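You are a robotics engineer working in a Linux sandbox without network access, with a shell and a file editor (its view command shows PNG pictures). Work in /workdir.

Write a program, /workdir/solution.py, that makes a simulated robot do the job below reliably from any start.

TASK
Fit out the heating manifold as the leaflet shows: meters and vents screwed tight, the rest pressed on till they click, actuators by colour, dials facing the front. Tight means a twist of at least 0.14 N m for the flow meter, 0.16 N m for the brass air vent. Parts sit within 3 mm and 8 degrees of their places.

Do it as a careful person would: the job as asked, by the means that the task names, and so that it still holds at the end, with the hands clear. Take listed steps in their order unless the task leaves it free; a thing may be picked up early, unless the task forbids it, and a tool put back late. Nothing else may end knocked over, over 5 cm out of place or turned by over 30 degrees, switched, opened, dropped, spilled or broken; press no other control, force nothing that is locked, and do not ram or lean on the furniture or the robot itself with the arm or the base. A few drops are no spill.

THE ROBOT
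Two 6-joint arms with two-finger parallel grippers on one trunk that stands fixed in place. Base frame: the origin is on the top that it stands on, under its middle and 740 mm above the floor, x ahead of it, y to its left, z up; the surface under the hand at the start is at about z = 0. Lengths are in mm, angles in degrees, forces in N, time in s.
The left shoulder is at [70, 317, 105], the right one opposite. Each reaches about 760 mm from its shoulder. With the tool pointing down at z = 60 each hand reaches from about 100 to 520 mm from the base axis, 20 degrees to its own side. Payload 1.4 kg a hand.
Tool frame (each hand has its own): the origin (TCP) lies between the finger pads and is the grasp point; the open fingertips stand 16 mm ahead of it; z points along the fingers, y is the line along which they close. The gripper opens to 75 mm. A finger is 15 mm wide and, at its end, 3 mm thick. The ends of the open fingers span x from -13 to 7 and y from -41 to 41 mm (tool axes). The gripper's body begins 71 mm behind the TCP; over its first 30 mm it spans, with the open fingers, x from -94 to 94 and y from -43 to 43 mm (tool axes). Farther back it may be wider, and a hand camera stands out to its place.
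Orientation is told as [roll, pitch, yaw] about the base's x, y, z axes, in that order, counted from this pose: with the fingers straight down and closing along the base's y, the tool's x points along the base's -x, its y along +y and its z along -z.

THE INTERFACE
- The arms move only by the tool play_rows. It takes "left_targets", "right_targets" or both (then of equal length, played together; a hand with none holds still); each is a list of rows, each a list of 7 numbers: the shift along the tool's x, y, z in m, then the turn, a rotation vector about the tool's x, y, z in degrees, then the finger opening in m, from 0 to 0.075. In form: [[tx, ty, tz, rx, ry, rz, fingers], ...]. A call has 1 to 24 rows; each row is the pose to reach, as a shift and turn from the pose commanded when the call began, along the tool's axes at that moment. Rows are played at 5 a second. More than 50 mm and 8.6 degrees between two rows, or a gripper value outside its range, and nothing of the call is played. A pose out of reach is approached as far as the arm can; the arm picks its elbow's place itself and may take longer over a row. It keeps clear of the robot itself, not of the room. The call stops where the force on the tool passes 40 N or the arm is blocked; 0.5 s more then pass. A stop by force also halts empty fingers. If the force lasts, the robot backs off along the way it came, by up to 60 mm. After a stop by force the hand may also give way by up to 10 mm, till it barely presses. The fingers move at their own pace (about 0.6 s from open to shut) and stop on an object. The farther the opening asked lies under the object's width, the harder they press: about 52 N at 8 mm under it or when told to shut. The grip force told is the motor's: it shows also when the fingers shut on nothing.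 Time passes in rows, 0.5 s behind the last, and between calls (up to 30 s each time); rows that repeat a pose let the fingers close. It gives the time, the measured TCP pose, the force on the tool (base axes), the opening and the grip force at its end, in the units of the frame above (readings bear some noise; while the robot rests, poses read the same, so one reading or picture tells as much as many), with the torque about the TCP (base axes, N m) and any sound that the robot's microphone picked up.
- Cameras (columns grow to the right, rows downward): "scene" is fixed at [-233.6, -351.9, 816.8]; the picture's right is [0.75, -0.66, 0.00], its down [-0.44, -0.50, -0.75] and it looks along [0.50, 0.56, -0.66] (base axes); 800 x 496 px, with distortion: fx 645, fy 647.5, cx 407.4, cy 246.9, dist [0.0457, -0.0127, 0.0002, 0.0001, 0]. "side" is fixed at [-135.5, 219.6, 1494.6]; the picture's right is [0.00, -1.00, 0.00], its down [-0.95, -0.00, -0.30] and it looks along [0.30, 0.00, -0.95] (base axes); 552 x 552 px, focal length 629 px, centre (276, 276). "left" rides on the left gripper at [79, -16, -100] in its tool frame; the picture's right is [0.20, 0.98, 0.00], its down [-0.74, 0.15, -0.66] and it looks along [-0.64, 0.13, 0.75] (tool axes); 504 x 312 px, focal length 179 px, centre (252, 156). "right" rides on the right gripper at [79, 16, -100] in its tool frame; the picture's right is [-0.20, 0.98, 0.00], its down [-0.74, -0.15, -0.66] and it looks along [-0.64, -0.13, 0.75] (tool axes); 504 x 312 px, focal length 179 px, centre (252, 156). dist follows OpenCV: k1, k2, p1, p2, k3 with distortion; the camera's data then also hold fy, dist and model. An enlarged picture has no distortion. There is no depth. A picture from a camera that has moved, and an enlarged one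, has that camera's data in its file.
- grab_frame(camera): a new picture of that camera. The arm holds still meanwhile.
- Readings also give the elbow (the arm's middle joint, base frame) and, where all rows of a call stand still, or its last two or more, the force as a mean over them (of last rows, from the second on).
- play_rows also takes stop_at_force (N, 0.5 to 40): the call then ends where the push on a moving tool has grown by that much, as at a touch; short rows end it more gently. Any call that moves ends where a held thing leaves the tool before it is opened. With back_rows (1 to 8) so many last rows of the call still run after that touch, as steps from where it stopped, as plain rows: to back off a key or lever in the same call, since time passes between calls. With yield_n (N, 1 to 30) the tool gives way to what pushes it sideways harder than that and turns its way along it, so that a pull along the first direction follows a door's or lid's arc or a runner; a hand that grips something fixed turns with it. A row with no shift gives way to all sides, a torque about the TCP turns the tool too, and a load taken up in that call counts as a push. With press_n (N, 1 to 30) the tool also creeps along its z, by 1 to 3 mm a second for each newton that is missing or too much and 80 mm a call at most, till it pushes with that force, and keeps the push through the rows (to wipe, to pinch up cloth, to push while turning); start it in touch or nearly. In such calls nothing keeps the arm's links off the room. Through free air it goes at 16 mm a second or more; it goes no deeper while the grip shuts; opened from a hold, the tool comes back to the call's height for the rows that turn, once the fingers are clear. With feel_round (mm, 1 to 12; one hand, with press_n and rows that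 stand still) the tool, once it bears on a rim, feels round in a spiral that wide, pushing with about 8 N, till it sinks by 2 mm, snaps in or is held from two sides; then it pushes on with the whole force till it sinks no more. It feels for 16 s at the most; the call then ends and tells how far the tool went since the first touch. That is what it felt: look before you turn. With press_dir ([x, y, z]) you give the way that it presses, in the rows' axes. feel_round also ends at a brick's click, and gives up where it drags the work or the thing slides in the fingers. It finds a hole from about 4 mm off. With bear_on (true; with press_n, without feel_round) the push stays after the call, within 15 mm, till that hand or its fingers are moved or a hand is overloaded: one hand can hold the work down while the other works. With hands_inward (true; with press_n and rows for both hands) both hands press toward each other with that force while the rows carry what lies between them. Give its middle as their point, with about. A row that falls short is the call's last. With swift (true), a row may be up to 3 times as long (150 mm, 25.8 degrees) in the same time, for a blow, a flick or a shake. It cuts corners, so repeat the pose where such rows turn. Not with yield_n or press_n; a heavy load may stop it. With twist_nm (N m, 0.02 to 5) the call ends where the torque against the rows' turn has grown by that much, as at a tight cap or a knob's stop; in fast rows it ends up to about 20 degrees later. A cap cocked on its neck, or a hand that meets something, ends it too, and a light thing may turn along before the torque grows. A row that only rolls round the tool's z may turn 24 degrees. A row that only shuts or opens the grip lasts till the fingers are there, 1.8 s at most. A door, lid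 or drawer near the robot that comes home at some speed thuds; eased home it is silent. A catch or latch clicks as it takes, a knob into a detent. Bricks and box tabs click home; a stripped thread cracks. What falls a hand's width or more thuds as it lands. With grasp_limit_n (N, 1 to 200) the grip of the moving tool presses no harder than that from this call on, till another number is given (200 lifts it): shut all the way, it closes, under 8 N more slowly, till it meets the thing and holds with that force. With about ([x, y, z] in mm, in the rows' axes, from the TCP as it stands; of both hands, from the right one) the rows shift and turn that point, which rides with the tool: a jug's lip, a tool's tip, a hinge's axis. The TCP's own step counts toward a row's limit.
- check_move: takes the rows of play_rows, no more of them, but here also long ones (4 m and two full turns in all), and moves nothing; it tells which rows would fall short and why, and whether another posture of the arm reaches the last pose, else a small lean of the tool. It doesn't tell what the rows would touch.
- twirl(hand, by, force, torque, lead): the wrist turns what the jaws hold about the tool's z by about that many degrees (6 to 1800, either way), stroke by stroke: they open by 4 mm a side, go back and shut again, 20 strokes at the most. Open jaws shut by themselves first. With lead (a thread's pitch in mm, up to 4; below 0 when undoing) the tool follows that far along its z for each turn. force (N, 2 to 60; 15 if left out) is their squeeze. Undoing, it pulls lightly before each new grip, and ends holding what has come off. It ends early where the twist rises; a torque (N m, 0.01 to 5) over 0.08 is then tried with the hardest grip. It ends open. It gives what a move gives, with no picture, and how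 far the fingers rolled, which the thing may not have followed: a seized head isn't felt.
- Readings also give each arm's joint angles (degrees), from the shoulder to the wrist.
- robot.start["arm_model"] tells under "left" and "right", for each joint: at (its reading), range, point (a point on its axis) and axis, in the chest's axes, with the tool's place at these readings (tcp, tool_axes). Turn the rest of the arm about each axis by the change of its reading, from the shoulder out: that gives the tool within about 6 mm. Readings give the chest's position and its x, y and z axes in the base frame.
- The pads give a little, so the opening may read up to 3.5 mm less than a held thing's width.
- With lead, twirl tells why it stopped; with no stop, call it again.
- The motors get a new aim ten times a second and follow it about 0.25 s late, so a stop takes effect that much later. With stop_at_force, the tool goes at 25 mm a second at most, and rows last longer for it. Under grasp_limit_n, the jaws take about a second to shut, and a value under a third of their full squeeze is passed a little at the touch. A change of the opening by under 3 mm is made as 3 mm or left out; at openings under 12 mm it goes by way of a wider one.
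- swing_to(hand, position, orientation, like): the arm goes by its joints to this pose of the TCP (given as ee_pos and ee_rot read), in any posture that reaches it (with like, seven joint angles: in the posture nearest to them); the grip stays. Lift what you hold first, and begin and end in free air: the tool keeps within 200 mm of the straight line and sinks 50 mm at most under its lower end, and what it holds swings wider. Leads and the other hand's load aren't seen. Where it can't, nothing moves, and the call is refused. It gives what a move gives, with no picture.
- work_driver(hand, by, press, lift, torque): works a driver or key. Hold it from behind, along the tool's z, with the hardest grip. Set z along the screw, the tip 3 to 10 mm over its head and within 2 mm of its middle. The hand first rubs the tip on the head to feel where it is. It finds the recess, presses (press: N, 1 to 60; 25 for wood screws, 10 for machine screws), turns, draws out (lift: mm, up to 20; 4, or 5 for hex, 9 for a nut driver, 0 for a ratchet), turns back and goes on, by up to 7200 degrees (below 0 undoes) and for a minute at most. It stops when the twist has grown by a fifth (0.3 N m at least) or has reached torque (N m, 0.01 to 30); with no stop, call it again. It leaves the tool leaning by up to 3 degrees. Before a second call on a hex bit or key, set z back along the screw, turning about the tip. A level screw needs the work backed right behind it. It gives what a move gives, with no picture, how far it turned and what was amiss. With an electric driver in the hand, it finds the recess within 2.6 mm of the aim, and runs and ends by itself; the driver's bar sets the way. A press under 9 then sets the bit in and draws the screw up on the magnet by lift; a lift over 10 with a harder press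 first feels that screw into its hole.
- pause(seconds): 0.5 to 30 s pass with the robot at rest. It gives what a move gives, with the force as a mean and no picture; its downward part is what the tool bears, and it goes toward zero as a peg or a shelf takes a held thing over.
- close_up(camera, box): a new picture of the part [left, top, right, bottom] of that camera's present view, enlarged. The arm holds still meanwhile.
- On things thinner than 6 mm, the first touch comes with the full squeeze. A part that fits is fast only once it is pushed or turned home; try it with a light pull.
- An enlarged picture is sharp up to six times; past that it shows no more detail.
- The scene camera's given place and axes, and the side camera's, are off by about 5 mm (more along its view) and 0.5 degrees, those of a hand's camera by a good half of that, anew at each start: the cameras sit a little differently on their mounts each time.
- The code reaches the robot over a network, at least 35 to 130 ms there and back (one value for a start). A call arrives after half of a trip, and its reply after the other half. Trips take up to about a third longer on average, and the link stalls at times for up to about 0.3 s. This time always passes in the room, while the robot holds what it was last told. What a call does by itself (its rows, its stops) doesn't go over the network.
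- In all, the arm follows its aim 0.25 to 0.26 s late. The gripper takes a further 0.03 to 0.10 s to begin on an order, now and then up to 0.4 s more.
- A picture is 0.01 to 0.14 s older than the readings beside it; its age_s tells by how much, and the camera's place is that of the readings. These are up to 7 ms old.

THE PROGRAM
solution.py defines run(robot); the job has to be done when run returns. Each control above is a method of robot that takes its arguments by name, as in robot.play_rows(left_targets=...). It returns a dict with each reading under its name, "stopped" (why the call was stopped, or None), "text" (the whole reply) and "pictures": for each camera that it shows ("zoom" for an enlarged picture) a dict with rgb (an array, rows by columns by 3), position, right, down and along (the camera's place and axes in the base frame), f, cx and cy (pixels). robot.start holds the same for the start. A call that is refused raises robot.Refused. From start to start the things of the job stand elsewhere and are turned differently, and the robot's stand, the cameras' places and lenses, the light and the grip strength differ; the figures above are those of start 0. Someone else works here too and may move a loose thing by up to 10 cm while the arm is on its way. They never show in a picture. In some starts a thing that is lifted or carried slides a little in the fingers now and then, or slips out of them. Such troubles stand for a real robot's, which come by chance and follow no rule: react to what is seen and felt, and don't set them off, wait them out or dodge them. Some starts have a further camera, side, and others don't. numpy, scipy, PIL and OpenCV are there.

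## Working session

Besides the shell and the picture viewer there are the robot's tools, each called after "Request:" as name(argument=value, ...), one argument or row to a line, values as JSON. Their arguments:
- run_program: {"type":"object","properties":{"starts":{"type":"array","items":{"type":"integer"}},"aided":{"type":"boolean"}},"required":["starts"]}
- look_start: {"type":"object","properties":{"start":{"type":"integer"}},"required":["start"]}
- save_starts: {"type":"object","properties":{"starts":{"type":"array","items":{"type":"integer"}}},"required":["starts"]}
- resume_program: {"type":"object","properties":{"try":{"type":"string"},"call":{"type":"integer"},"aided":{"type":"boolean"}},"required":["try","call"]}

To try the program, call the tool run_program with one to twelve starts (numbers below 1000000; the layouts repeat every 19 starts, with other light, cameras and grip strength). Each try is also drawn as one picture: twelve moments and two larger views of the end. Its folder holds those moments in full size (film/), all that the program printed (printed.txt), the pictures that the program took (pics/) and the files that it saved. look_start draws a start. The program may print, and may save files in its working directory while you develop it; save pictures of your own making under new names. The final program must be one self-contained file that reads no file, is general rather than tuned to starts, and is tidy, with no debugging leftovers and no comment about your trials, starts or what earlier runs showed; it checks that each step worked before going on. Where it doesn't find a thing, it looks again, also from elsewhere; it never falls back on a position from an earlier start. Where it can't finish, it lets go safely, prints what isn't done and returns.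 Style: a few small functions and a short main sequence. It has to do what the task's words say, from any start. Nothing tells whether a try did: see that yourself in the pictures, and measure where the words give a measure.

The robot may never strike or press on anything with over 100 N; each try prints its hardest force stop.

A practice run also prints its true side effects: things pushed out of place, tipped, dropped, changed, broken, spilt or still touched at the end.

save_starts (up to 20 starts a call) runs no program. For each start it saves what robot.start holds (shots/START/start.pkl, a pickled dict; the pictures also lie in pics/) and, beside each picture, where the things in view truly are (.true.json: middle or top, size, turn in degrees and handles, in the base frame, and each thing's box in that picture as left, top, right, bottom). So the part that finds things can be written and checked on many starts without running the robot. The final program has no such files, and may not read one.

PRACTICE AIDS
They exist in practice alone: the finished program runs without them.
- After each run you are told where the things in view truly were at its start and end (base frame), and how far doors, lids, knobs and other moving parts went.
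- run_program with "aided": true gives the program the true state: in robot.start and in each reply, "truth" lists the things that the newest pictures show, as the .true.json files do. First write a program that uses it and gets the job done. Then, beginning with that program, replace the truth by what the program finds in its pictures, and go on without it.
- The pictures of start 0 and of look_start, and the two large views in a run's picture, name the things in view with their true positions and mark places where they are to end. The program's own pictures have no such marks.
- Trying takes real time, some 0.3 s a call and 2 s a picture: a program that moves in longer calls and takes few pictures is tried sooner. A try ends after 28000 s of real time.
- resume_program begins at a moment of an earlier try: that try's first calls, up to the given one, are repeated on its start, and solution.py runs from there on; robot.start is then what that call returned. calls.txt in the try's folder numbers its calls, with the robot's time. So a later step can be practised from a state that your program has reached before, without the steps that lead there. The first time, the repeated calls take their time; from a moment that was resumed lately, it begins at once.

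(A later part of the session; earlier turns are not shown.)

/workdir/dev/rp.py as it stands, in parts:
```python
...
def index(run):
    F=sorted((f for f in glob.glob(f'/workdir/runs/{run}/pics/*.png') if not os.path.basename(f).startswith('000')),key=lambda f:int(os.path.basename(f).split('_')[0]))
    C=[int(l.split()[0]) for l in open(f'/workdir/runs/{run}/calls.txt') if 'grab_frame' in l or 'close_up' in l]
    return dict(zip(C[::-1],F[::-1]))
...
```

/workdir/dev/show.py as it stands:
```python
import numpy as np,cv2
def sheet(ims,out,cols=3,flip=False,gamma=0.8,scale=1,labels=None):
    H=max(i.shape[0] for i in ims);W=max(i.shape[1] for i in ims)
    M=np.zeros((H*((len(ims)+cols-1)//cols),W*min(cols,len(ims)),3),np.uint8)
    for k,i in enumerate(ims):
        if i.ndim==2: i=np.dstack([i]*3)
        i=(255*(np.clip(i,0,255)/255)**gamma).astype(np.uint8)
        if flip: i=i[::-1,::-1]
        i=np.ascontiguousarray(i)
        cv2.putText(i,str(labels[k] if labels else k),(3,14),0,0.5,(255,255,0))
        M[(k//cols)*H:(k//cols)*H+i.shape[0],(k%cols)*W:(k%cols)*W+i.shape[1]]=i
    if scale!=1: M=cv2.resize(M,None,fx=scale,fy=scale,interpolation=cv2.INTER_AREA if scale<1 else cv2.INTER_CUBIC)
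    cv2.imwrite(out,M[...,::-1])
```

View /workdir/tmp/s.png

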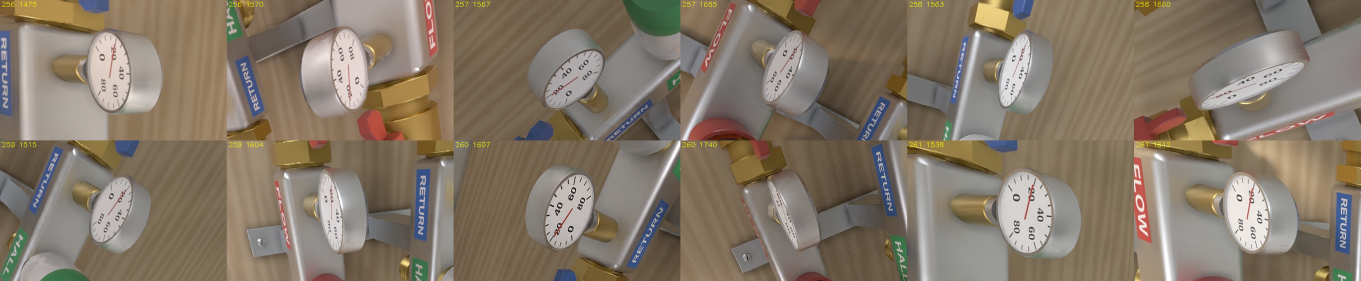

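Request:
run_program(
  starts=[262,263,264,265,266,267,268],
)

```text
start 262: the program ran to its end; ended at 2952 s after 1546 calls; force stops 0; side effects: none; picture: runs/084_start262/film.png
truly, at the start (base frame, mm): flow meter middle [262.0, -409.0, 53.0], turned -90.0 degrees; flow meter middle [262.0, -475.0, 53.0], turned -90.0 degrees; flow meter middle [262.0, -541.0, 53.0], turned -90.0 degrees; flow meter middle [326.0, -409.0, 53.0], turned -90.0 degrees; red locking collar middle [201.0, -1.0, 11.0], turned -146.0 degrees; red locking collar middle [548.0, 77.0, 11.0], turned -132.0 degrees; red locking collar middle [43.0, 90.0, 11.0], turned -172.0 degrees; red locking collar middle [352.0, 277.0, 11.0], turned 52.0 degrees; brass air vent middle [326.0, -475.0, 52.0], turned -90.0 degrees; brass air vent middle [326.0, -541.0, 52.0], turned -90.0 degrees; green actuator middle [311.0, 84.0, 21.0], turned 11.0 degrees; yellow actuator middle [271.0, 242.0, 26.0], turned -94.0 degrees; purple actuator middle [450.0, 105.0, 26.0], turned -78.0 degrees; orange actuator middle [384.0, 180.0, 26.0], turned -109.0 degrees; red valve handle middle [200.0, 68.0, 9.0], turned 20.0 degrees; blue valve handle middle [423.0, 241.0, 9.0], turned 8.0 degrees
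truly, at the end (base frame, mm): flow meter middle [285.0, -140.0, 121.0], turned -86.0 degrees; flow meter middle [285.0, -90.0, 121.0], turned -27.0 degrees; flow meter middle [285.0, -240.0, 121.0], turned -75.0 degrees; flow meter middle [285.0, -190.0, 121.0], turned -87.0 degrees; red locking collar middle [285.0, -140.0, 95.0], turned -162.0 degrees; red locking collar middle [285.0, -190.0, 95.0], turned 65.0 degrees; red locking collar middle [285.0, -240.0, 95.0], turned -158.0 degrees; red locking collar middle [285.0, -90.0, 95.0], turned 82.0 degrees; brass air vent middle [375.0, -306.0, 160.0], turned -86.0 degrees; brass air vent middle [285.0, -306.0, 120.0], turned -42.0 degrees; green actuator middle [375.0, -90.0, 156.0], turned 169.0 degrees; yellow actuator middle [375.0, -140.0, 156.0], turned -81.0 degrees; purple actuator middle [375.0, -190.0, 156.0], turned -109.0 degrees; orange actuator middle [375.0, -240.0, 156.0], turned -77.0 degrees; red valve handle middle [285.0, 32.0, 104.0], turned 91.0 degrees; blue valve handle middle [375.0, 32.0, 144.0], turned 92.0 degrees
All parts are fitted.

start 263: the program ran to its end; ended at 3099 s after 1733 calls; force stops 0; side effects: none; picture: runs/084_start263/film.png
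truly, at the start (base frame, mm): flow meter middle [165.0, -481.0, 53.0], turned -112.0 degrees; flow meter middle [141.0, -542.0, 53.0], turned -112.0 degrees; flow meter middle [116.0, -603.0, 53.0], turned -112.0 degrees; flow meter middle [225.0, -505.0, 53.0], turned -112.0 degrees; red locking collar middle [446.0, -74.0, 11.0], turned -51.0 degrees; red locking collar middle [207.0, 138.0, 11.0], turned -172.0 degrees; red locking collar middle [225.0, -228.0, 11.0], turned 165.0 degrees; red locking collar middle [223.0, -33.0, 11.0], turned -163.0 degrees; brass air vent middle [200.0, -566.0, 52.0], turned -112.0 degrees; brass air vent middle [175.0, -627.0, 52.0], turned -112.0 degrees; green actuator middle [363.0, -7.0, 21.0], turned 175.0 degrees; yellow actuator middle [295.0, 136.0, 21.0], turned 38.0 degrees; purple actuator middle [562.0, -37.0, 26.0], turned -60.0 degrees; orange actuator middle [406.0, 117.0, 26.0], turned -75.0 degrees; red valve handle middle [537.0, 229.0, 9.0], turned -157.0 degrees; blue valve handle middle [119.0, -83.0, 9.0], turned -65.0 degrees
truly, at the end (base frame, mm): flow meter middle [285.0, -290.0, 121.0], turned -10.0 degrees; flow meter middle [285.0, -190.0, 121.0], turned 60.0 degrees; flow meter middle [285.0, -340.0, 121.0], turned 18.0 degrees; flow meter middle [285.0, -240.0, 121.0], turned 5.0 degrees; red locking collar middle [285.0, -240.0, 95.0], turned -80.0 degrees; red locking collar middle [285.0, -290.0, 95.0], turned -65.0 degrees; red locking collar middle [285.0, -340.0, 95.0], turned 18.0 degrees; red locking collar middle [285.0, -190.0, 95.0], turned 171.0 degrees; brass air vent middle [285.0, -406.0, 120.0], turned 24.0 degrees; brass air vent middle [375.0, -406.0, 160.0], turned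 29.0 degrees; green actuator middle [375.0, -190.0, 156.0], turned -166.0 degrees; yellow actuator middle [375.0, -240.0, 156.0], turned 155.0 degrees; purple actuator middle [375.0, -290.0, 156.0], turned -153.0 degrees; orange actuator middle [375.0, -340.0, 156.0], turned 166.0 degrees; red valve handle middle [537.0, 229.0, 9.0], turned -157.0 degrees; blue valve handle middle [298.0, 84.0, 12.0], turned -136.0 degrees
Not fitted: blue handle, red handle, dial, dial.

start 264: the program ran to its end; ended at 3117 s after 1633 calls; force stops 0; side effects: none; picture: runs/084_start264/film.png
truly, at the start (base frame, mm): flow meter middle [193.0, 87.0, 53.0], turned -118.0 degrees; flow meter middle [163.0, 29.0, 53.0], turned -118.0 degrees; flow meter middle [132.0, -30.0, 53.0], turned -118.0 degrees; flow meter middle [250.0, 57.0, 53.0], turned -118.0 degrees; red locking collar middle [115.0, 551.0, 11.0], turned -114.0 degrees; red locking collar middle [299.0, 813.0, 11.0], turned -179.0 degrees; red locking collar middle [142.0, 266.0, 11.0], turned 98.0 degrees; red locking collar middle [583.0, 592.0, 11.0], turned 161.0 degrees; brass air vent middle [219.0, -1.0, 52.0], turned -118.0 degrees; brass air vent middle [188.0, -59.0, 52.0], turned -118.0 degrees; green actuator middle [298.0, 512.0, 26.0], turned -123.0 degrees; yellow actuator middle [276.0, 651.0, 21.0], turned 14.0 degrees; purple actuator middle [486.0, 487.0, 21.0], turned -86.0 degrees; orange actuator middle [403.0, 568.0, 26.0], turned -105.0 degrees; red valve handle middle [216.0, 742.0, 9.0], turned -22.0 degrees; blue valve handle middle [442.0, 736.0, 9.0], turned 115.0 degrees
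truly, at the end (base frame, mm): flow meter middle [285.0, 210.0, 121.0], turned -132.0 degrees; flow meter middle [285.0, 260.0, 121.0], turned 15.0 degrees; flow meter middle [285.0, 310.0, 121.0], turned 46.0 degrees; flow meter middle [285.0, 160.0, 121.0], turned 4.0 degrees; red locking collar middle [285.0, 310.0, 95.0], turned -38.0 degrees; red locking collar middle [285.0, 260.0, 95.0], turned -58.0 degrees; red locking collar middle [285.0, 160.0, 95.0], turned -67.0 degrees; red locking collar middle [285.0, 210.0, 95.0], turned -68.0 degrees; brass air vent middle [375.0, 94.0, 160.0], turned -129.0 degrees; brass air vent middle [285.0, 94.0, 120.0], turned 6.0 degrees; green actuator middle [375.0, 310.0, 156.0], turned -97.0 degrees; yellow actuator middle [375.0, 260.0, 156.0], turned 110.0 degrees; purple actuator middle [375.0, 210.0, 156.0], turned 123.0 degrees; orange actuator middle [375.0, 160.0, 156.0], turned 151.0 degrees; red valve handle middle [285.0, 432.0, 104.0], turned 90.0 degrees; blue valve handle middle [375.0, 432.0, 145.0], turned 90.0 degrees
All parts are fitted.

start 265: the program ran to its end; ended at 3298 s after 1672 calls; force stops 0; side effects: none; picture: runs/084_start265/film.png
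truly, at the start (base frame, mm): flow meter middle [203.0, -217.0, 53.0], turned -84.0 degrees; flow meter middle [210.0, -283.0, 53.0], turned -84.0 degrees; flow meter middle [217.0, -349.0, 53.0], turned -84.0 degrees; flow meter middle [266.0, -211.0, 53.0], turned -84.0 degrees; red locking collar middle [614.0, 434.0, 11.0], turned 164.0 degrees; red locking collar middle [328.0, 365.0, 11.0], turned -67.0 degrees; red locking collar middle [185.0, 322.0, 11.0], turned 118.0 degrees; red locking collar middle [336.0, 294.0, 11.0], turned 173.0 degrees; brass air vent middle [273.0, -276.0, 52.0], turned -84.0 degrees; brass air vent middle [280.0, -342.0, 52.0], turned -84.0 degrees; green actuator middle [417.0, 257.0, 26.0], turned -101.0 degrees; yellow actuator middle [297.0, 528.0, 21.0], turned 61.0 degrees; purple actuator middle [452.0, 324.0, 26.0], turned -110.0 degrees; orange actuator middle [258.0, 344.0, 26.0], turned -63.0 degrees; red valve handle middle [152.0, 424.0, 9.0], turned -157.0 degrees; blue valve handle middle [566.0, 342.0, 9.0], turned 44.0 degrees
truly, at the end (base frame, mm): 
All parts are fitted.

start 266: the program ran to its end; ended at 2814 s after 1520 calls; force stops 0; side effects: none; picture: runs/084_start266/film.png
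truly, at the start (base frame, mm): flow meter middle [274.0, -5.0, 53.0], turned -79.0 degrees; flow meter middle [287.0, -70.0, 53.0], turned -79.0 degrees; flow meter middle [299.0, -134.0, 53.0], turned -79.0 degrees; flow meter middle [336.0, 7.0, 53.0], turned -79.0 degrees; red locking collar middle [272.0, 581.0, 11.0], turned 39.0 degrees; red locking collar middle [69.0, 483.0, 11.0], turned -146.0 degrees; red locking collar middle [278.0, 741.0, 11.0], turned 90.0 degrees; red locking collar middle [521.0, 413.0, 11.0], turned 2.0 degrees; brass air vent middle [349.0, -57.0, 52.0], turned -79.0 degrees; brass air vent middle [362.0, -122.0, 52.0], turned -79.0 degrees; green actuator middle [354.0, 503.0, 26.0], turned -101.0 degrees; yellow actuator middle [382.0, 718.0, 21.0], turned 117.0 degrees; purple actuator middle [436.0, 539.0, 26.0], turned -75.0 degrees; orange actuator middle [365.0, 592.0, 26.0], turned -108.0 degrees; red valve handle middle [143.0, 505.0, 9.0], turned -176.0 degrees; blue valve handle middle [621.0, 540.0, 9.0], turned 140.0 degrees
truly, at the end (base frame, mm): flow meter middle [285.0, 260.0, 121.0], turned -28.0 degrees; flow meter middle [285.0, 210.0, 121.0], turned -24.0 degrees; flow meter middle [285.0, 310.0, 121.0], turned 45.0 degrees; flow meter middle [285.0, 160.0, 121.0], turned -43.0 degrees; red locking collar middle [285.0, 260.0, 95.0], turned -6.0 degrees; red locking collar middle [285.0, 310.0, 95.0], turned -85.0 degrees; red locking collar middle [285.0, 160.0, 95.0], turned 180.0 degrees; red locking collar middle [285.0, 210.0, 95.0], turned 150.0 degrees; brass air vent middle [285.0, 94.0, 120.0], turned -25.0 degrees; brass air vent middle [375.0, 94.0, 160.0], turned -83.0 degrees; green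 actuator middle [375.0, 310.0, 156.0], turned -86.0 degrees; yellow actuator middle [375.0, 260.0, 156.0], turned 126.0 degrees; purple actuator middle [375.0, 210.0, 156.0], turned -120.0 degrees; orange actuator middle [375.0, 160.0, 156.0], turned 175.0 degrees; red valve handle middle [285.0, 432.0, 104.0], turned 90.0 degrees; blue valve handle middle [375.0, 432.0, 144.0], turned 88.0 degrees
All parts are fitted.

start 267: the program ran to its end; ended at 2764 s after 1437 calls; force stops 0; side effects: none; picture: runs/084_start267/film.png
truly, at the start (base frame, mm): flow meter middle [313.0, 130.0, 53.0], turned -107.0 degrees; flow meter middle [294.0, 67.0, 53.0], turned -107.0 degrees; flow meter middle [274.0, 4.0, 53.0], turned -107.0 degrees; flow meter middle [374.0, 111.0, 53.0], turned -107.0 degrees; red locking collar middle [296.0, 691.0, 11.0], turned -148.0 degrees; red locking collar middle [125.0, 426.0, 11.0], turned 54.0 degrees; red locking collar middle [226.0, 485.0, 11.0], turned -59.0 degrees; red locking collar middle [186.0, 767.0, 11.0], turned -169.0 degrees; brass air vent middle [355.0, 48.0, 52.0], turned -107.0 degrees; brass air vent middle [336.0, -15.0, 52.0], turned -107.0 degrees; green actuator middle [322.0, 517.0, 26.0], turned -56.0 degrees; yellow actuator middle [384.0, 804.0, 21.0], turned -3.0 degrees; purple actuator middle [445.0, 557.0, 21.0], turned 51.0 degrees; orange actuator middle [448.0, 659.0, 26.0], turned -78.0 degrees; red valve handle middle [536.0, 404.0, 9.0], turned -78.0 degrees; blue valve handle middle [87.0, 620.0, 9.0], turned -126.0 degrees
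truly, at the end (base frame, mm): flow meter middle [285.0, 260.0, 121.0], turned -12.0 degrees; flow meter middle [285.0, 410.0, 121.0], turned -31.0 degrees; flow meter middle [285.0, 360.0, 121.0], turned -60.0 degrees; flow meter middle [285.0, 310.0, 121.0], turned -40.0 degrees; red locking collar middle [285.0, 410.0, 95.0], turned -15.0 degrees; red locking collar middle [285.0, 310.0, 95.0], turned 132.0 degrees; red locking collar middle [285.0, 260.0, 95.0], turned 80.0 degrees; red locking collar middle [285.0, 360.0, 95.0], turned 102.0 degrees; brass air vent middle [285.0, 194.0, 120.0], turned -89.0 degrees; brass air vent middle [375.0, 194.0, 160.0], turned -38.0 degrees; green actuator middle [375.0, 410.0, 156.0], turned 66.0 degrees; yellow actuator middle [375.0, 360.0, 156.0], turned -59.0 degrees; purple actuator middle [375.0, 310.0, 156.0], turned -130.0 degrees; orange actuator middle [375.0, 260.0, 156.0], turned -151.0 degrees; red valve handle middle [285.0, 532.0, 104.0], turned 89.0 degrees; blue valve handle middle [375.0, 532.0, 144.0], turned 89.0 degrees
All parts are fitted.

start 268: the program ran to its end; ended at 2962 s after 1571 calls; force stops 0; side effects: none; picture: runs/084_start268/film.png
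truly, at the start (base frame, mm): flow meter middle [267.0, -2.0, 53.0], turned -87.0 degrees; flow meter middle [270.0, -68.0, 53.0], turned -87.0 degrees; flow meter middle [273.0, -134.0, 53.0], turned -87.0 degrees; flow meter middle [331.0, 1.0, 53.0], turned -87.0 degrees; red locking collar middle [112.0, 721.0, 11.0], turned 6.0 degrees; red locking collar middle [460.0, 513.0, 11.0], turned 157.0 degrees; red locking collar middle [540.0, 390.0, 11.0], turned -53.0 degrees; red locking collar middle [169.0, 267.0, 11.0], turned 124.0 degrees; brass air vent middle [334.0, -65.0, 52.0], turned -87.0 degrees; brass air vent middle [337.0, -131.0, 52.0], turned -87.0 degrees; green actuator middle [338.0, 468.0, 26.0], turned -96.0 degrees; yellow actuator middle [400.0, 788.0, 21.0], turned 91.0 degrees; purple actuator middle [442.0, 584.0, 26.0], turned -65.0 degrees; orange actuator middle [287.0, 580.0, 21.0], turned 52.0 degrees; red valve handle middle [524.0, 642.0, 9.0], turned 151.0 degrees; blue valve handle middle [450.0, 387.0, 9.0], turned -95.0 degrees
truly, at the end (base frame, mm): flow meter middle [285.0, 210.0, 121.0], turned -91.0 degrees; flow meter middle [285.0, 310.0, 121.0], turned -26.0 degrees; flow meter middle [285.0, 260.0, 121.0], turned -10.0 degrees; flow meter middle [285.0, 160.0, 121.0], turned -105.0 degrees; red locking collar middle [285.0, 310.0, 95.0], turned -82.0 degrees; red locking collar middle [285.0, 260.0, 95.0], turned -44.0 degrees; red locking collar middle [285.0, 210.0, 95.0], turned -53.0 degrees; red locking collar middle [285.0, 160.0, 95.0], turned 118.0 degrees; brass air vent middle [375.0, 94.0, 160.0], turned -55.0 degrees; brass air vent middle [285.0, 94.0, 120.0], turned -27.0 degrees; green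 actuator middle [375.0, 310.0, 156.0], turned -51.0 degrees; yellow actuator middle [375.0, 260.0, 156.0], turned 93.0 degrees; purple actuator middle [375.0, 210.0, 156.0], turned -155.0 degrees; orange actuator middle [375.0, 160.0, 156.0], turned 97.0 degrees; red valve handle middle [285.0, 432.0, 104.0], turned 90.0 degrees; blue valve handle middle [375.0, 432.0, 144.0], turned 89.0 degrees
All parts are fitted.
```

```bash
cd /workdir; python - <<'E'
import sys,glob,cv2,os
sys.path.insert(0,'dev')
from show import sheet
run='runs/084_start263'
C=[l.split() for l in open(run+'/calls.txt') if l[0].isdigit()]
s=''.join(dict(play_rows='.',close_up='Z',grab_frame='G').get(c[3],'?') for c in C)
for i in range(1300,len(s),100): print(i+1,s[i:i+100])
P=sorted(glob.glob(run+'/pics/*_zoom.png'),key=lambda f:int(os.path.basename(f).split('_')[0]))
Z=[int(c[0]) for c in C if c[3]=='close_up']
F=[(f,z) for f,z in zip(P,Z) if z>1300][-48:]
sheet([cv2.imread(f)[...,::-1] for f,z in F],'tmp/s.png',8,labels=[str(z) for f,z in F],gamma=0.7,scale=0.42)
E
```

```text
1301 ......ZGGZ................ZGGZGZ.GZ...........GZ.........GZGZ....ZGGZGZ..................ZGGZGZ.GZ..
1401 ..........GZ.......GZ...ZGGZ............ZGGZ................ZGGZ.............ZGGZ................ZGG
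1501 Z............GZ...ZGGZ...........ZGGZ............ZGGZ............ZGGZ..............ZGGZ.............
1601 ....GZ..........GZ..GZ.......GZ....ZGGZ............ZGGZ................ZGGZ................ZGGZ.....
1701 .......ZGGZ............GZ........
```

View /workdir/tmp/s.png

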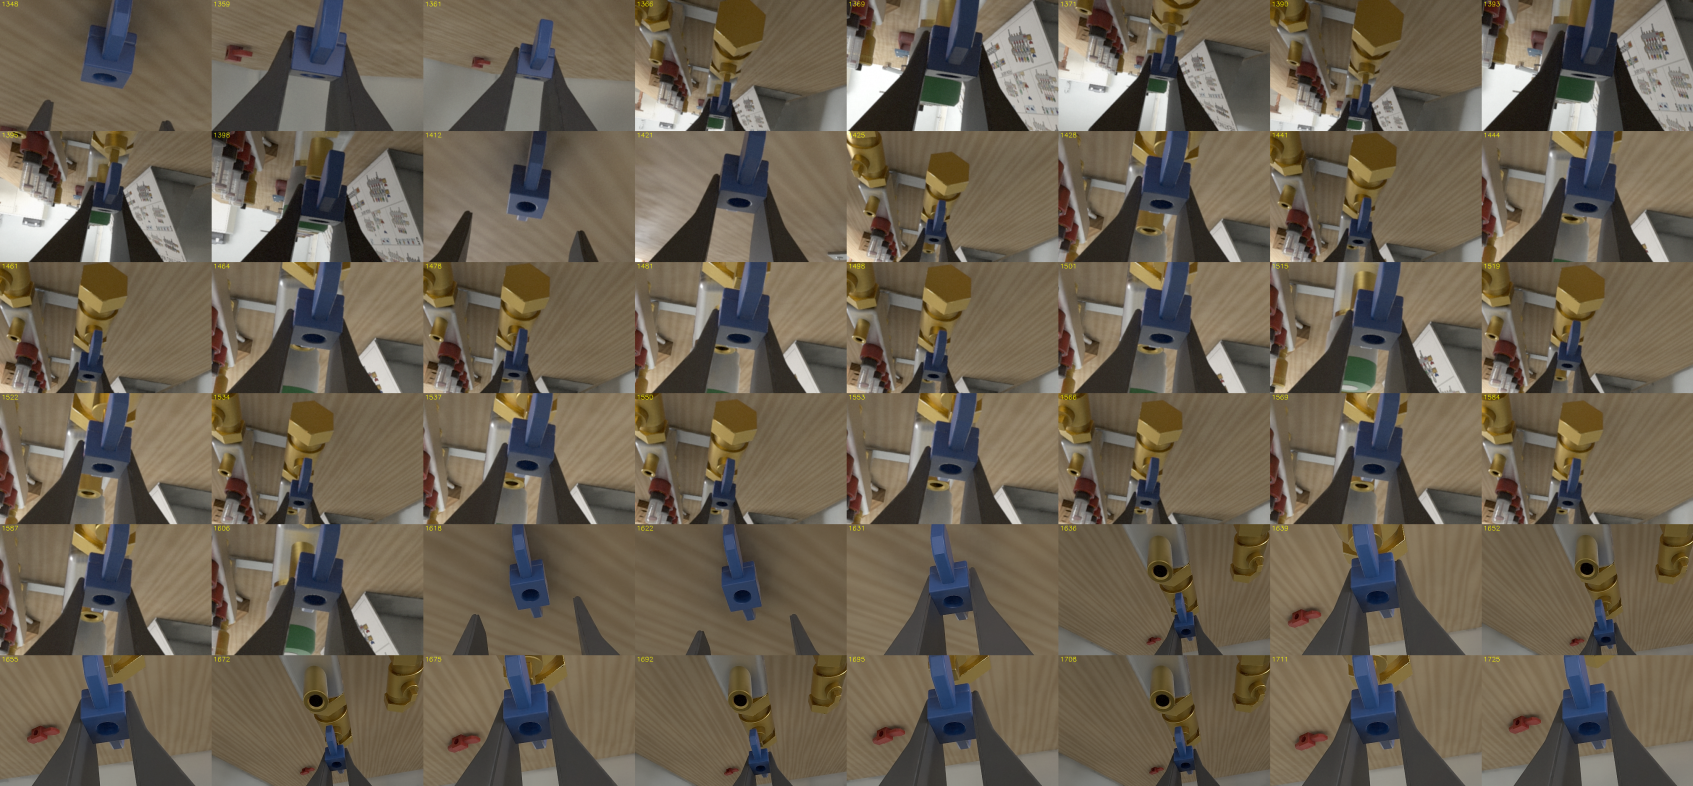

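View /workdir/runs/084_start263/film.png

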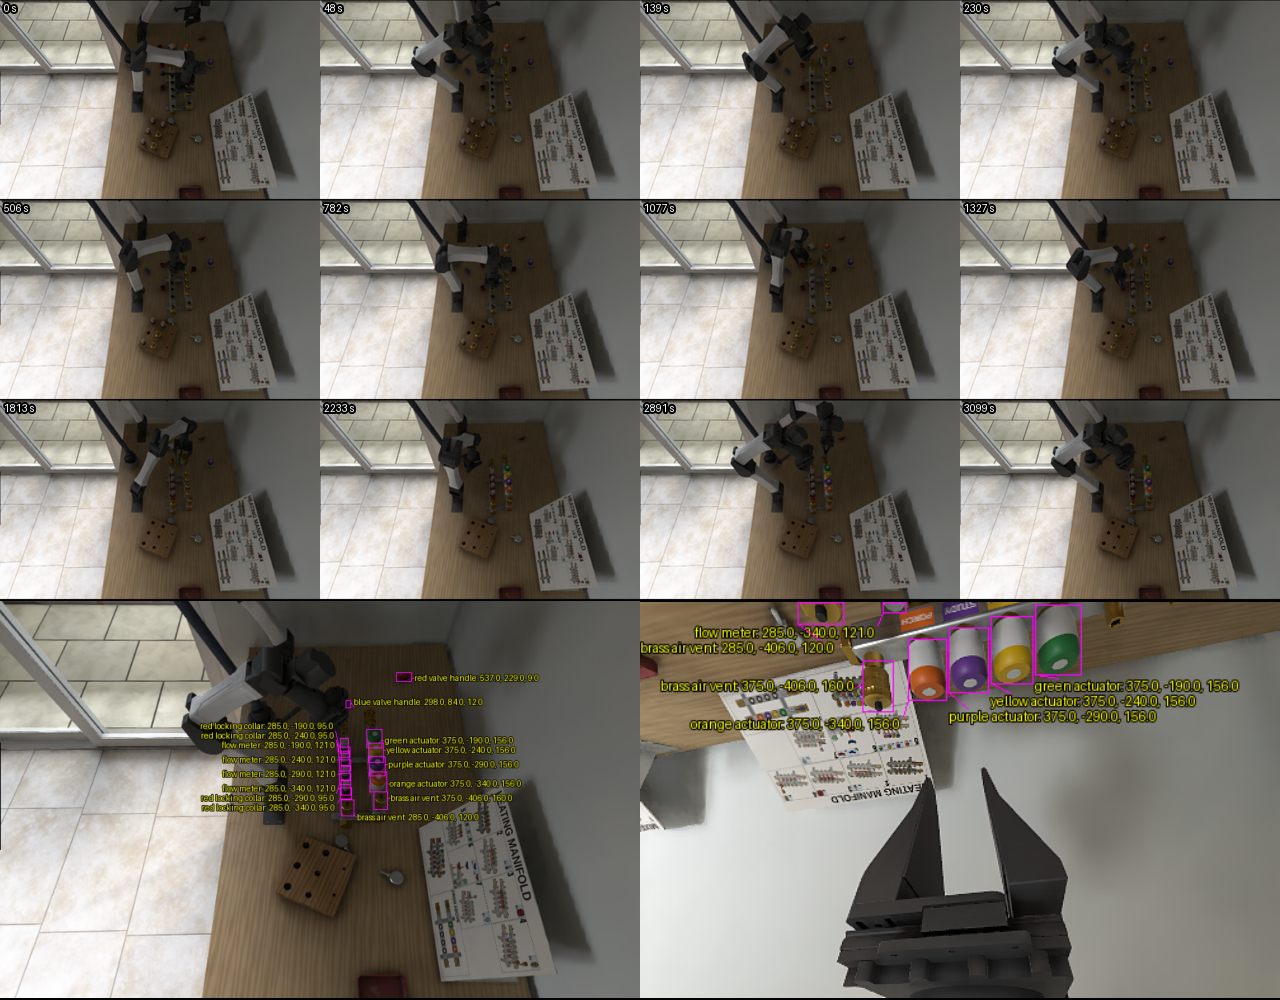

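```bash
cd /workdir; python - <<'E'
import sys,glob,cv2,os
sys.path.insert(0,'dev')
from show import sheet
run='runs/084_start263'
C=[l.split() for l in open(run+'/calls.txt') if l[0].isdigit()]
s=''.join(dict(play_rows='.',close_up='Z',grab_frame='G').get(c[3],'?') for c in C)
for i in range(1200,1400,100): print(i+1,s[i:i+100])
P=sorted(glob.glob(run+'/pics/*_zoom.png'),key=lambda f:int(os.path.basename(f).split('_')[0]))
Z=[int(c[0]) for c in C if c[3]=='close_up']
F=[(f,z) for f,z in zip(P,Z) if z<1362][-18:]
sheet([cv2.imread(f)[...,::-1] for f,z in F],'tmp/s.png',6,labels=[str(z) for f,z in F],gamma=0.7,scale=0.55)
E
grep -n "handle" src/b_shape.py src/f_find.py src/c_sight.py | cut -c1-170; grep -n -A14 "^RESTS" src/*.py | cut -c1-170; grep -n -A12 'kind == "handle"' src/b_shape.py | cut -c1-170
```

```text
1201 Z................ZGGZ..............ZGGZ..........ZGGZ..............GZ...ZGGZ............ZGGZ........
1301 ......ZGGZ................ZGGZGZ.GZ...........GZ.........GZGZ....ZGGZGZ..................ZGGZGZ.GZ..
src/b_shape.py:148:    """A part's shape; off the table, a collar can be seen through and a handle's underside shines."""
src/b_shape.py:168:    elif kind == "handle":
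src/f_find.py:6:             actuator=[shift(), ry(90), ry(180)], handle=[rx(90), shift(), rx(180)], dial=[ry(-90), shift()])
src/f_find.py:9:             handle={None: 12}, dial={"mirror": 51})
src/f_find.py:19:    return part.kind not in ("handle", "dial") and abs(T[2, 2]) > 0.9
src/f_find.py:5:RESTS = dict(meter=[ry(92), shift(z=18)], vent=[ry(87), shift(z=19)], collar=[shift(), ry(90)],
src/f_find.py-6-             actuator=[shift(), ry(90), ry(180)], handle=[rx(90), shift(), rx(180)], dial=[ry(-90), shift()])
src/f_find.py-7-# The paints by which a part is spotted (None is its own colour, "mirror" any grey), and how far up its axis they lie.
src/f_find.py-8-MARKS = dict(meter={"glass": 60}, vent={"brass": 40}, collar={"red": 11}, actuator={None: 44, "mirror": 14},
src/f_find.py-9-             handle={None: 12}, dial={"mirror": 51})
src/f_find.py-10-
src/f_find.py-11-
src/f_find.py-12-def rests(part):
src/f_find.py-13-    """The poses in which a part can stand or lie (meters and vents stand in the rack), its middle over the origin."""
src/f_find.py-14-    return [shift(*-apply(T, part.middle)[:2], T[2, 3] - apply(T, part.points)[:, 2].min()) @ T for T in RESTS[part.kind]]
src/f_find.py-15-
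src/f_find.py-16-
src/f_find.py-17-def all_round(part, T):
src/f_find.py-18-    """Whether a part looks the same however it is turned about the vertical."""
src/f_find.py-19-    return part.kind not in ("handle", "dial") and abs(T[2, 2]) > 0.9
168:    elif kind == "handle":
169-        wing = np.array([(x, y, z) for x, z in ((9.8, 3.5), (9.8, 15.2), (26.5, 6.2), (30, 12.4), (29.4, 23), (20.5, 23))
170-                         for y in (-2.7, 2.7)])
171-        shapes = [(colour, points) for points in (box((-9.8, 9.8), (-9, 9), (0, 16)), wing, wing * (-1, 1, 1))]
172-        undersides = [points[points[:, 2] < 7] for _, points in shapes if lifted]
173-        shapes += [("mirror", np.r_[points, points - 0.1 * UP]) for points in undersides]
174-    else:
175-        back = shift(z=51) @ ry(90)
176-        shapes = [("mirror", points) for points in (
177-            lathe([(20, -7.3), (20, 4.5)], back), disc(20, 4.5, back), disc(18, 7, back),
178-            lathe([(2.9, 0), (3.9, 1.5), (3.9, 24.3)]), lathe([(7.2, 24.3), (7.2, 29)]), lathe([(3.5, 29), (3.5, 32)]))]
179-    return [Solid(*shape) for shape in shapes]
180-
```

View /workdir/tmp/s.png

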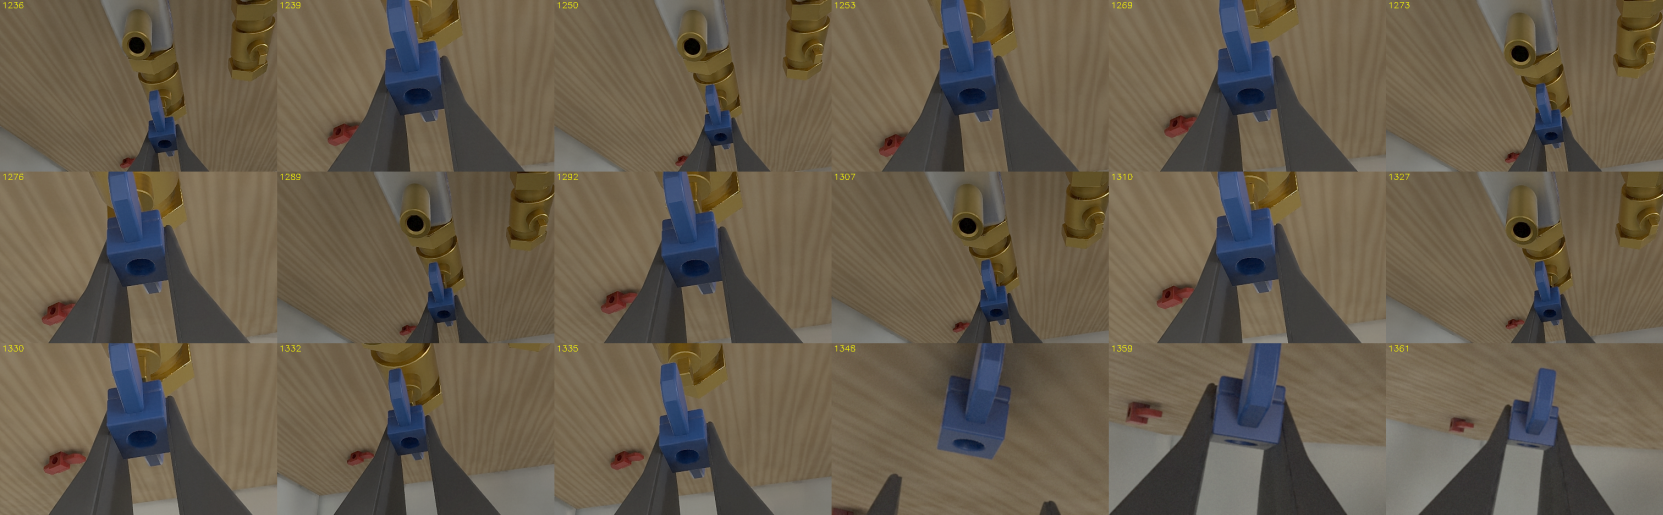

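```bash
cd /workdir; python - <<'E'
import sys,glob,cv2,os
sys.path.insert(0,'dev')
from show import sheet
run='runs/084_start263'
C=[l.split() for l in open(run+'/calls.txt') if l[0].isdigit()]
s=''.join(dict(play_rows='.',close_up='Z',grab_frame='G').get(c[3],'?') for c in C)
for i in range(1000,1300,100): print(i+1,s[i:i+100])
P=sorted(glob.glob(run+'/pics/*_zoom.png'),key=lambda f:int(os.path.basename(f).split('_')[0]))
Z=[int(c[0]) for c in C if c[3]=='close_up']
F=[(f,z) for f,z in zip(P,Z) if z<1236][-18:]
sheet([cv2.imread(f)[...,::-1] for f,z in F],'tmp/s.png',6,labels=[str(z) for f,z in F],gamma=0.7,scale=0.55)
E
```

```text
1001 ................GZ.......GZ....ZGGZ...........ZG..............GZ.......GZ....ZGGZ...........ZG......
1101 .......GZ.......GZ..GZ..?......G..G..G..G..G..G.G..G..GZ...GZ...........GZ...ZGGZ................ZGG
1201 Z................ZGGZ..............ZGGZ..........ZGGZ..............GZ...ZGGZ............ZGGZ........
```

View /workdir/tmp/s.png

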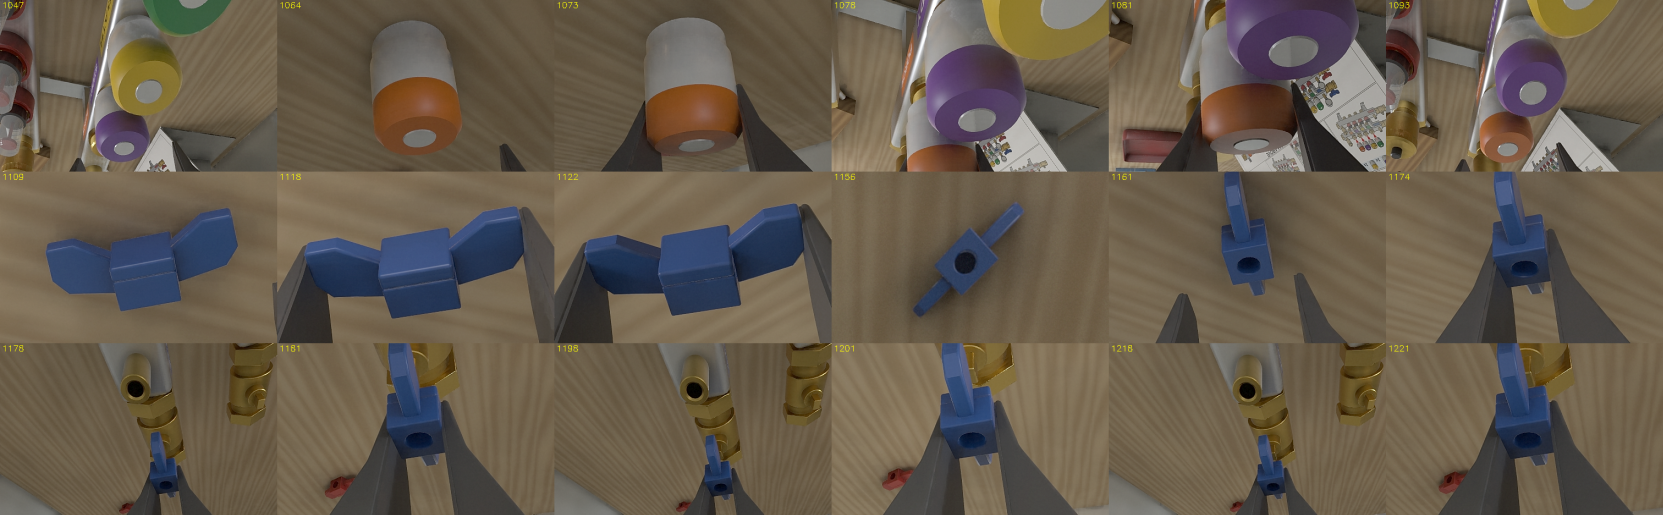

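```bash
cd /workdir; python - <<'E'
import sys,glob,cv2,os,re,numpy as np
sys.path.insert(0,'dev')
from show import sheet
F=[];Lb=[]
for run in sorted(glob.glob('runs/08[234]_*')):
    C=[l.split() for l in open(run+'/calls.txt') if l[0].isdigit()]
    s=''.join(dict(play_rows='.',close_up='Z',grab_frame='G').get(c[3],'?') for c in C)
    first=s.index('ZGGZ')
    tours=[m.start()+1 for m in re.finditer(r'(?<![ZG])G\.{1,6}(G\.{1,6})+',s) if m.start()>first]
    print(run[-3:],'searches at',tours,'pauses',[i+1 for i,c in enumerate(s) if c=='?' and i>first])
    if '084' in run and '263' not in run:
        P=sorted(glob.glob(run+'/pics/*_zoom.png'),key=lambda f:int(os.path.basename(f).split('_')[0]))
        Z=[i for i,c in enumerate(s) if c=='Z']
        k=[m.end()-1 for m in re.finditer(r'\.ZGZ',s)][-3:]
        F+=[cv2.imread(P[Z.index(i)])[...,::-1] for i in k];Lb+=[f'{run[-3:]} {i+1}' for i in k]
sheet(F,'tmp/s.png',6,labels=Lb,gamma=0.7,scale=0.5)
run='runs/084_start265'
P=sorted([f for f in glob.glob(run+'/pics/*.png') if 'zoom' not in f],key=lambda f:int(os.path.basename(f).split('_')[0]))
im=[cv2.imread(sorted(glob.glob(run+'/film/*'))[-1])]+[cv2.imread(P[-1])]
cv2.imwrite('tmp/t.png',(255*(np.hstack([cv2.resize(a,None,fx=600/a.shape[0],fy=600/a.shape[0],interpolation=cv2.INTER_CUBIC) for a in im])/255.)**0.75).astype('uint8'))
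E
cmp solution.py runs/084_start268/solution.py && echo unchanged
```

```text
250 searches at [630] pauses [188, 193, 275, 280, 358, 363, 441, 446, 875, 880, 961, 966]
251 searches at [720, 1286] pauses [203, 208, 288, 293, 369, 374, 451, 456, 716, 893, 898, 980, 985, 1281]
252 searches at [] pauses [200, 205, 287, 292, 386, 391, 465, 470, 842, 847, 975, 980]
253 searches at [900] pauses [178, 183, 259, 264, 345, 350, 424, 429, 774, 779, 857, 862, 938, 1306]
254 searches at [1087, 1390, 1461] pauses [178, 183, 263, 268, 340, 345, 425, 430, 809, 814, 886, 891, 1384]
255 searches at [592, 712] pauses [187, 192, 268, 273, 354, 359, 439, 444, 588, 708, 884, 889, 987, 992]
256 searches at [] pauses [182, 187, 269, 274, 348, 353, 431, 436, 731, 736, 826, 831]
257 searches at [959] pauses [187, 192, 266, 271, 347, 352, 445, 450, 736, 741, 859, 864]
258 searches at [918, 1112] pauses [192, 197, 273, 278, 358, 363, 441, 446, 802, 807, 891, 896]
259 searches at [893, 1043] pauses [173, 178, 250, 255, 329, 334, 406, 411, 792, 797, 871, 876, 932, 1039]
260 searches at [1342, 1579] pauses [194, 199, 277, 282, 364, 369, 449, 454, 844, 849, 928, 933, 1337, 1575]
261 searches at [] pauses [194, 199, 281, 286, 372, 377, 459, 464, 909, 914, 995, 1000]
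262 searches at [1340] pauses [186, 191, 273, 278, 358, 363, 443, 448, 838, 843, 919, 924, 960]
263 searches at [1132] pauses [189, 194, 274, 279, 359, 364, 438, 443, 753, 758, 844, 849, 1125]
264 searches at [963, 1392] pauses [196, 201, 281, 286, 364, 369, 447, 452, 864, 869, 943, 948, 1388]
265 searches at [480, 718, 1396] pauses [193, 198, 286, 291, 373, 378, 459, 464, 713, 857, 862, 959, 964, 1392]
266 searches at [] pauses [194, 199, 282, 287, 368, 373, 453, 458, 765, 770, 900, 905]
267 searches at [] pauses [172, 177, 256, 261, 337, 342, 424, 429, 691, 696, 780, 785, 802]
268 searches at [507] pauses [186, 191, 272, 277, 357, 362, 434, 439, 821, 826, 906, 911]
unchanged
```

View /workdir/tmp/s.png

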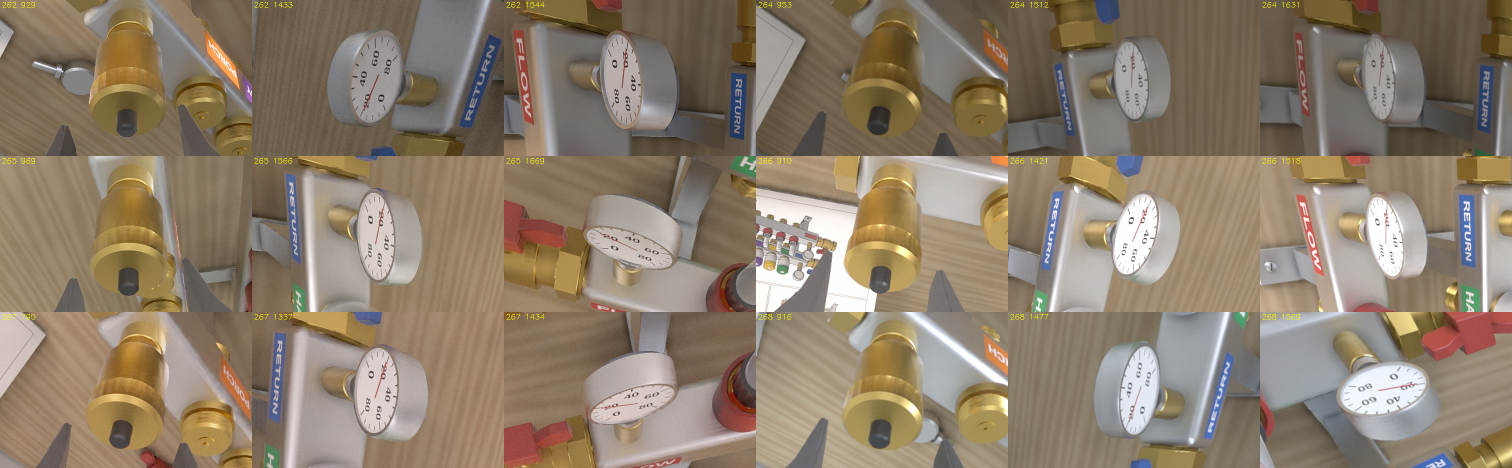

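View /workdir/tmp/t.png

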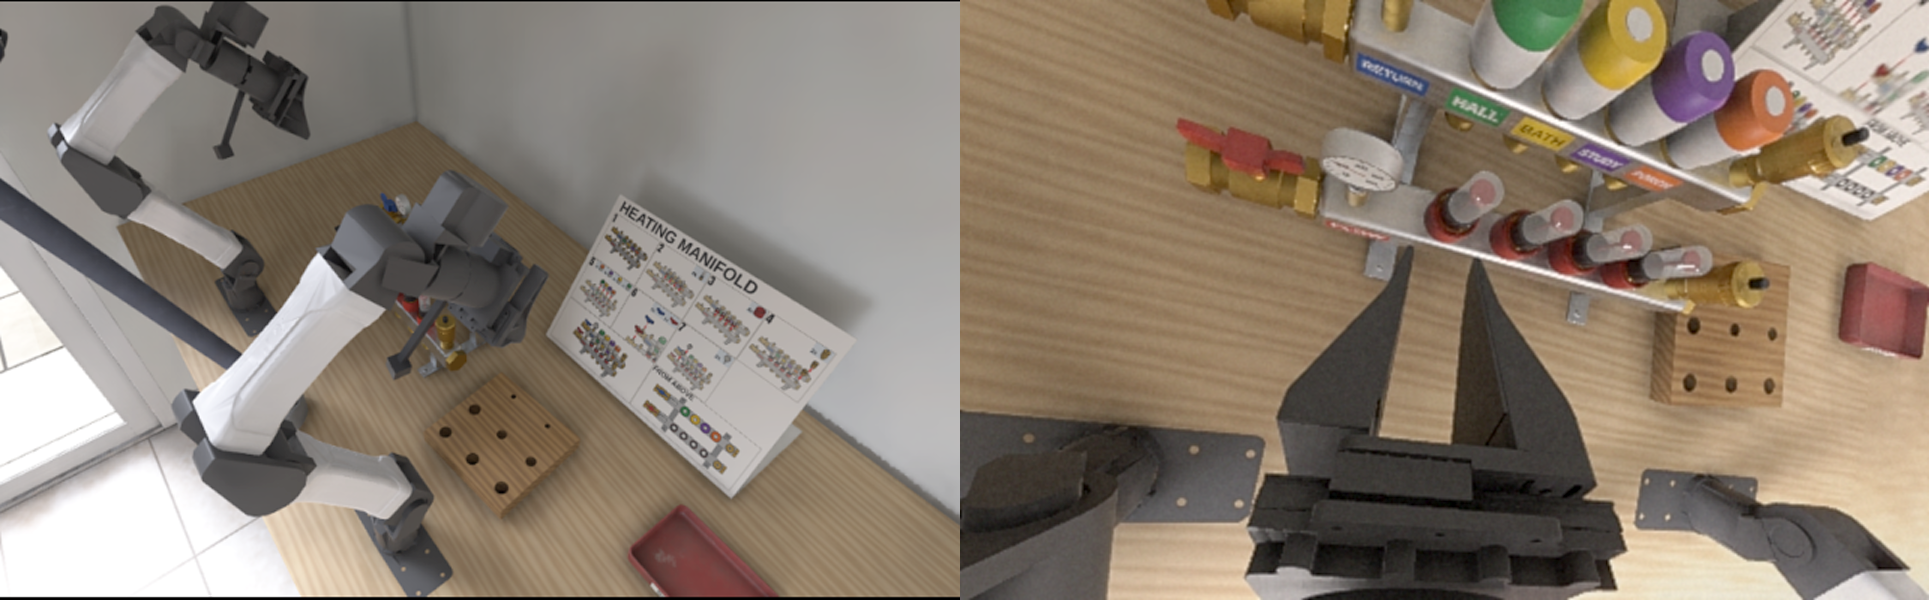

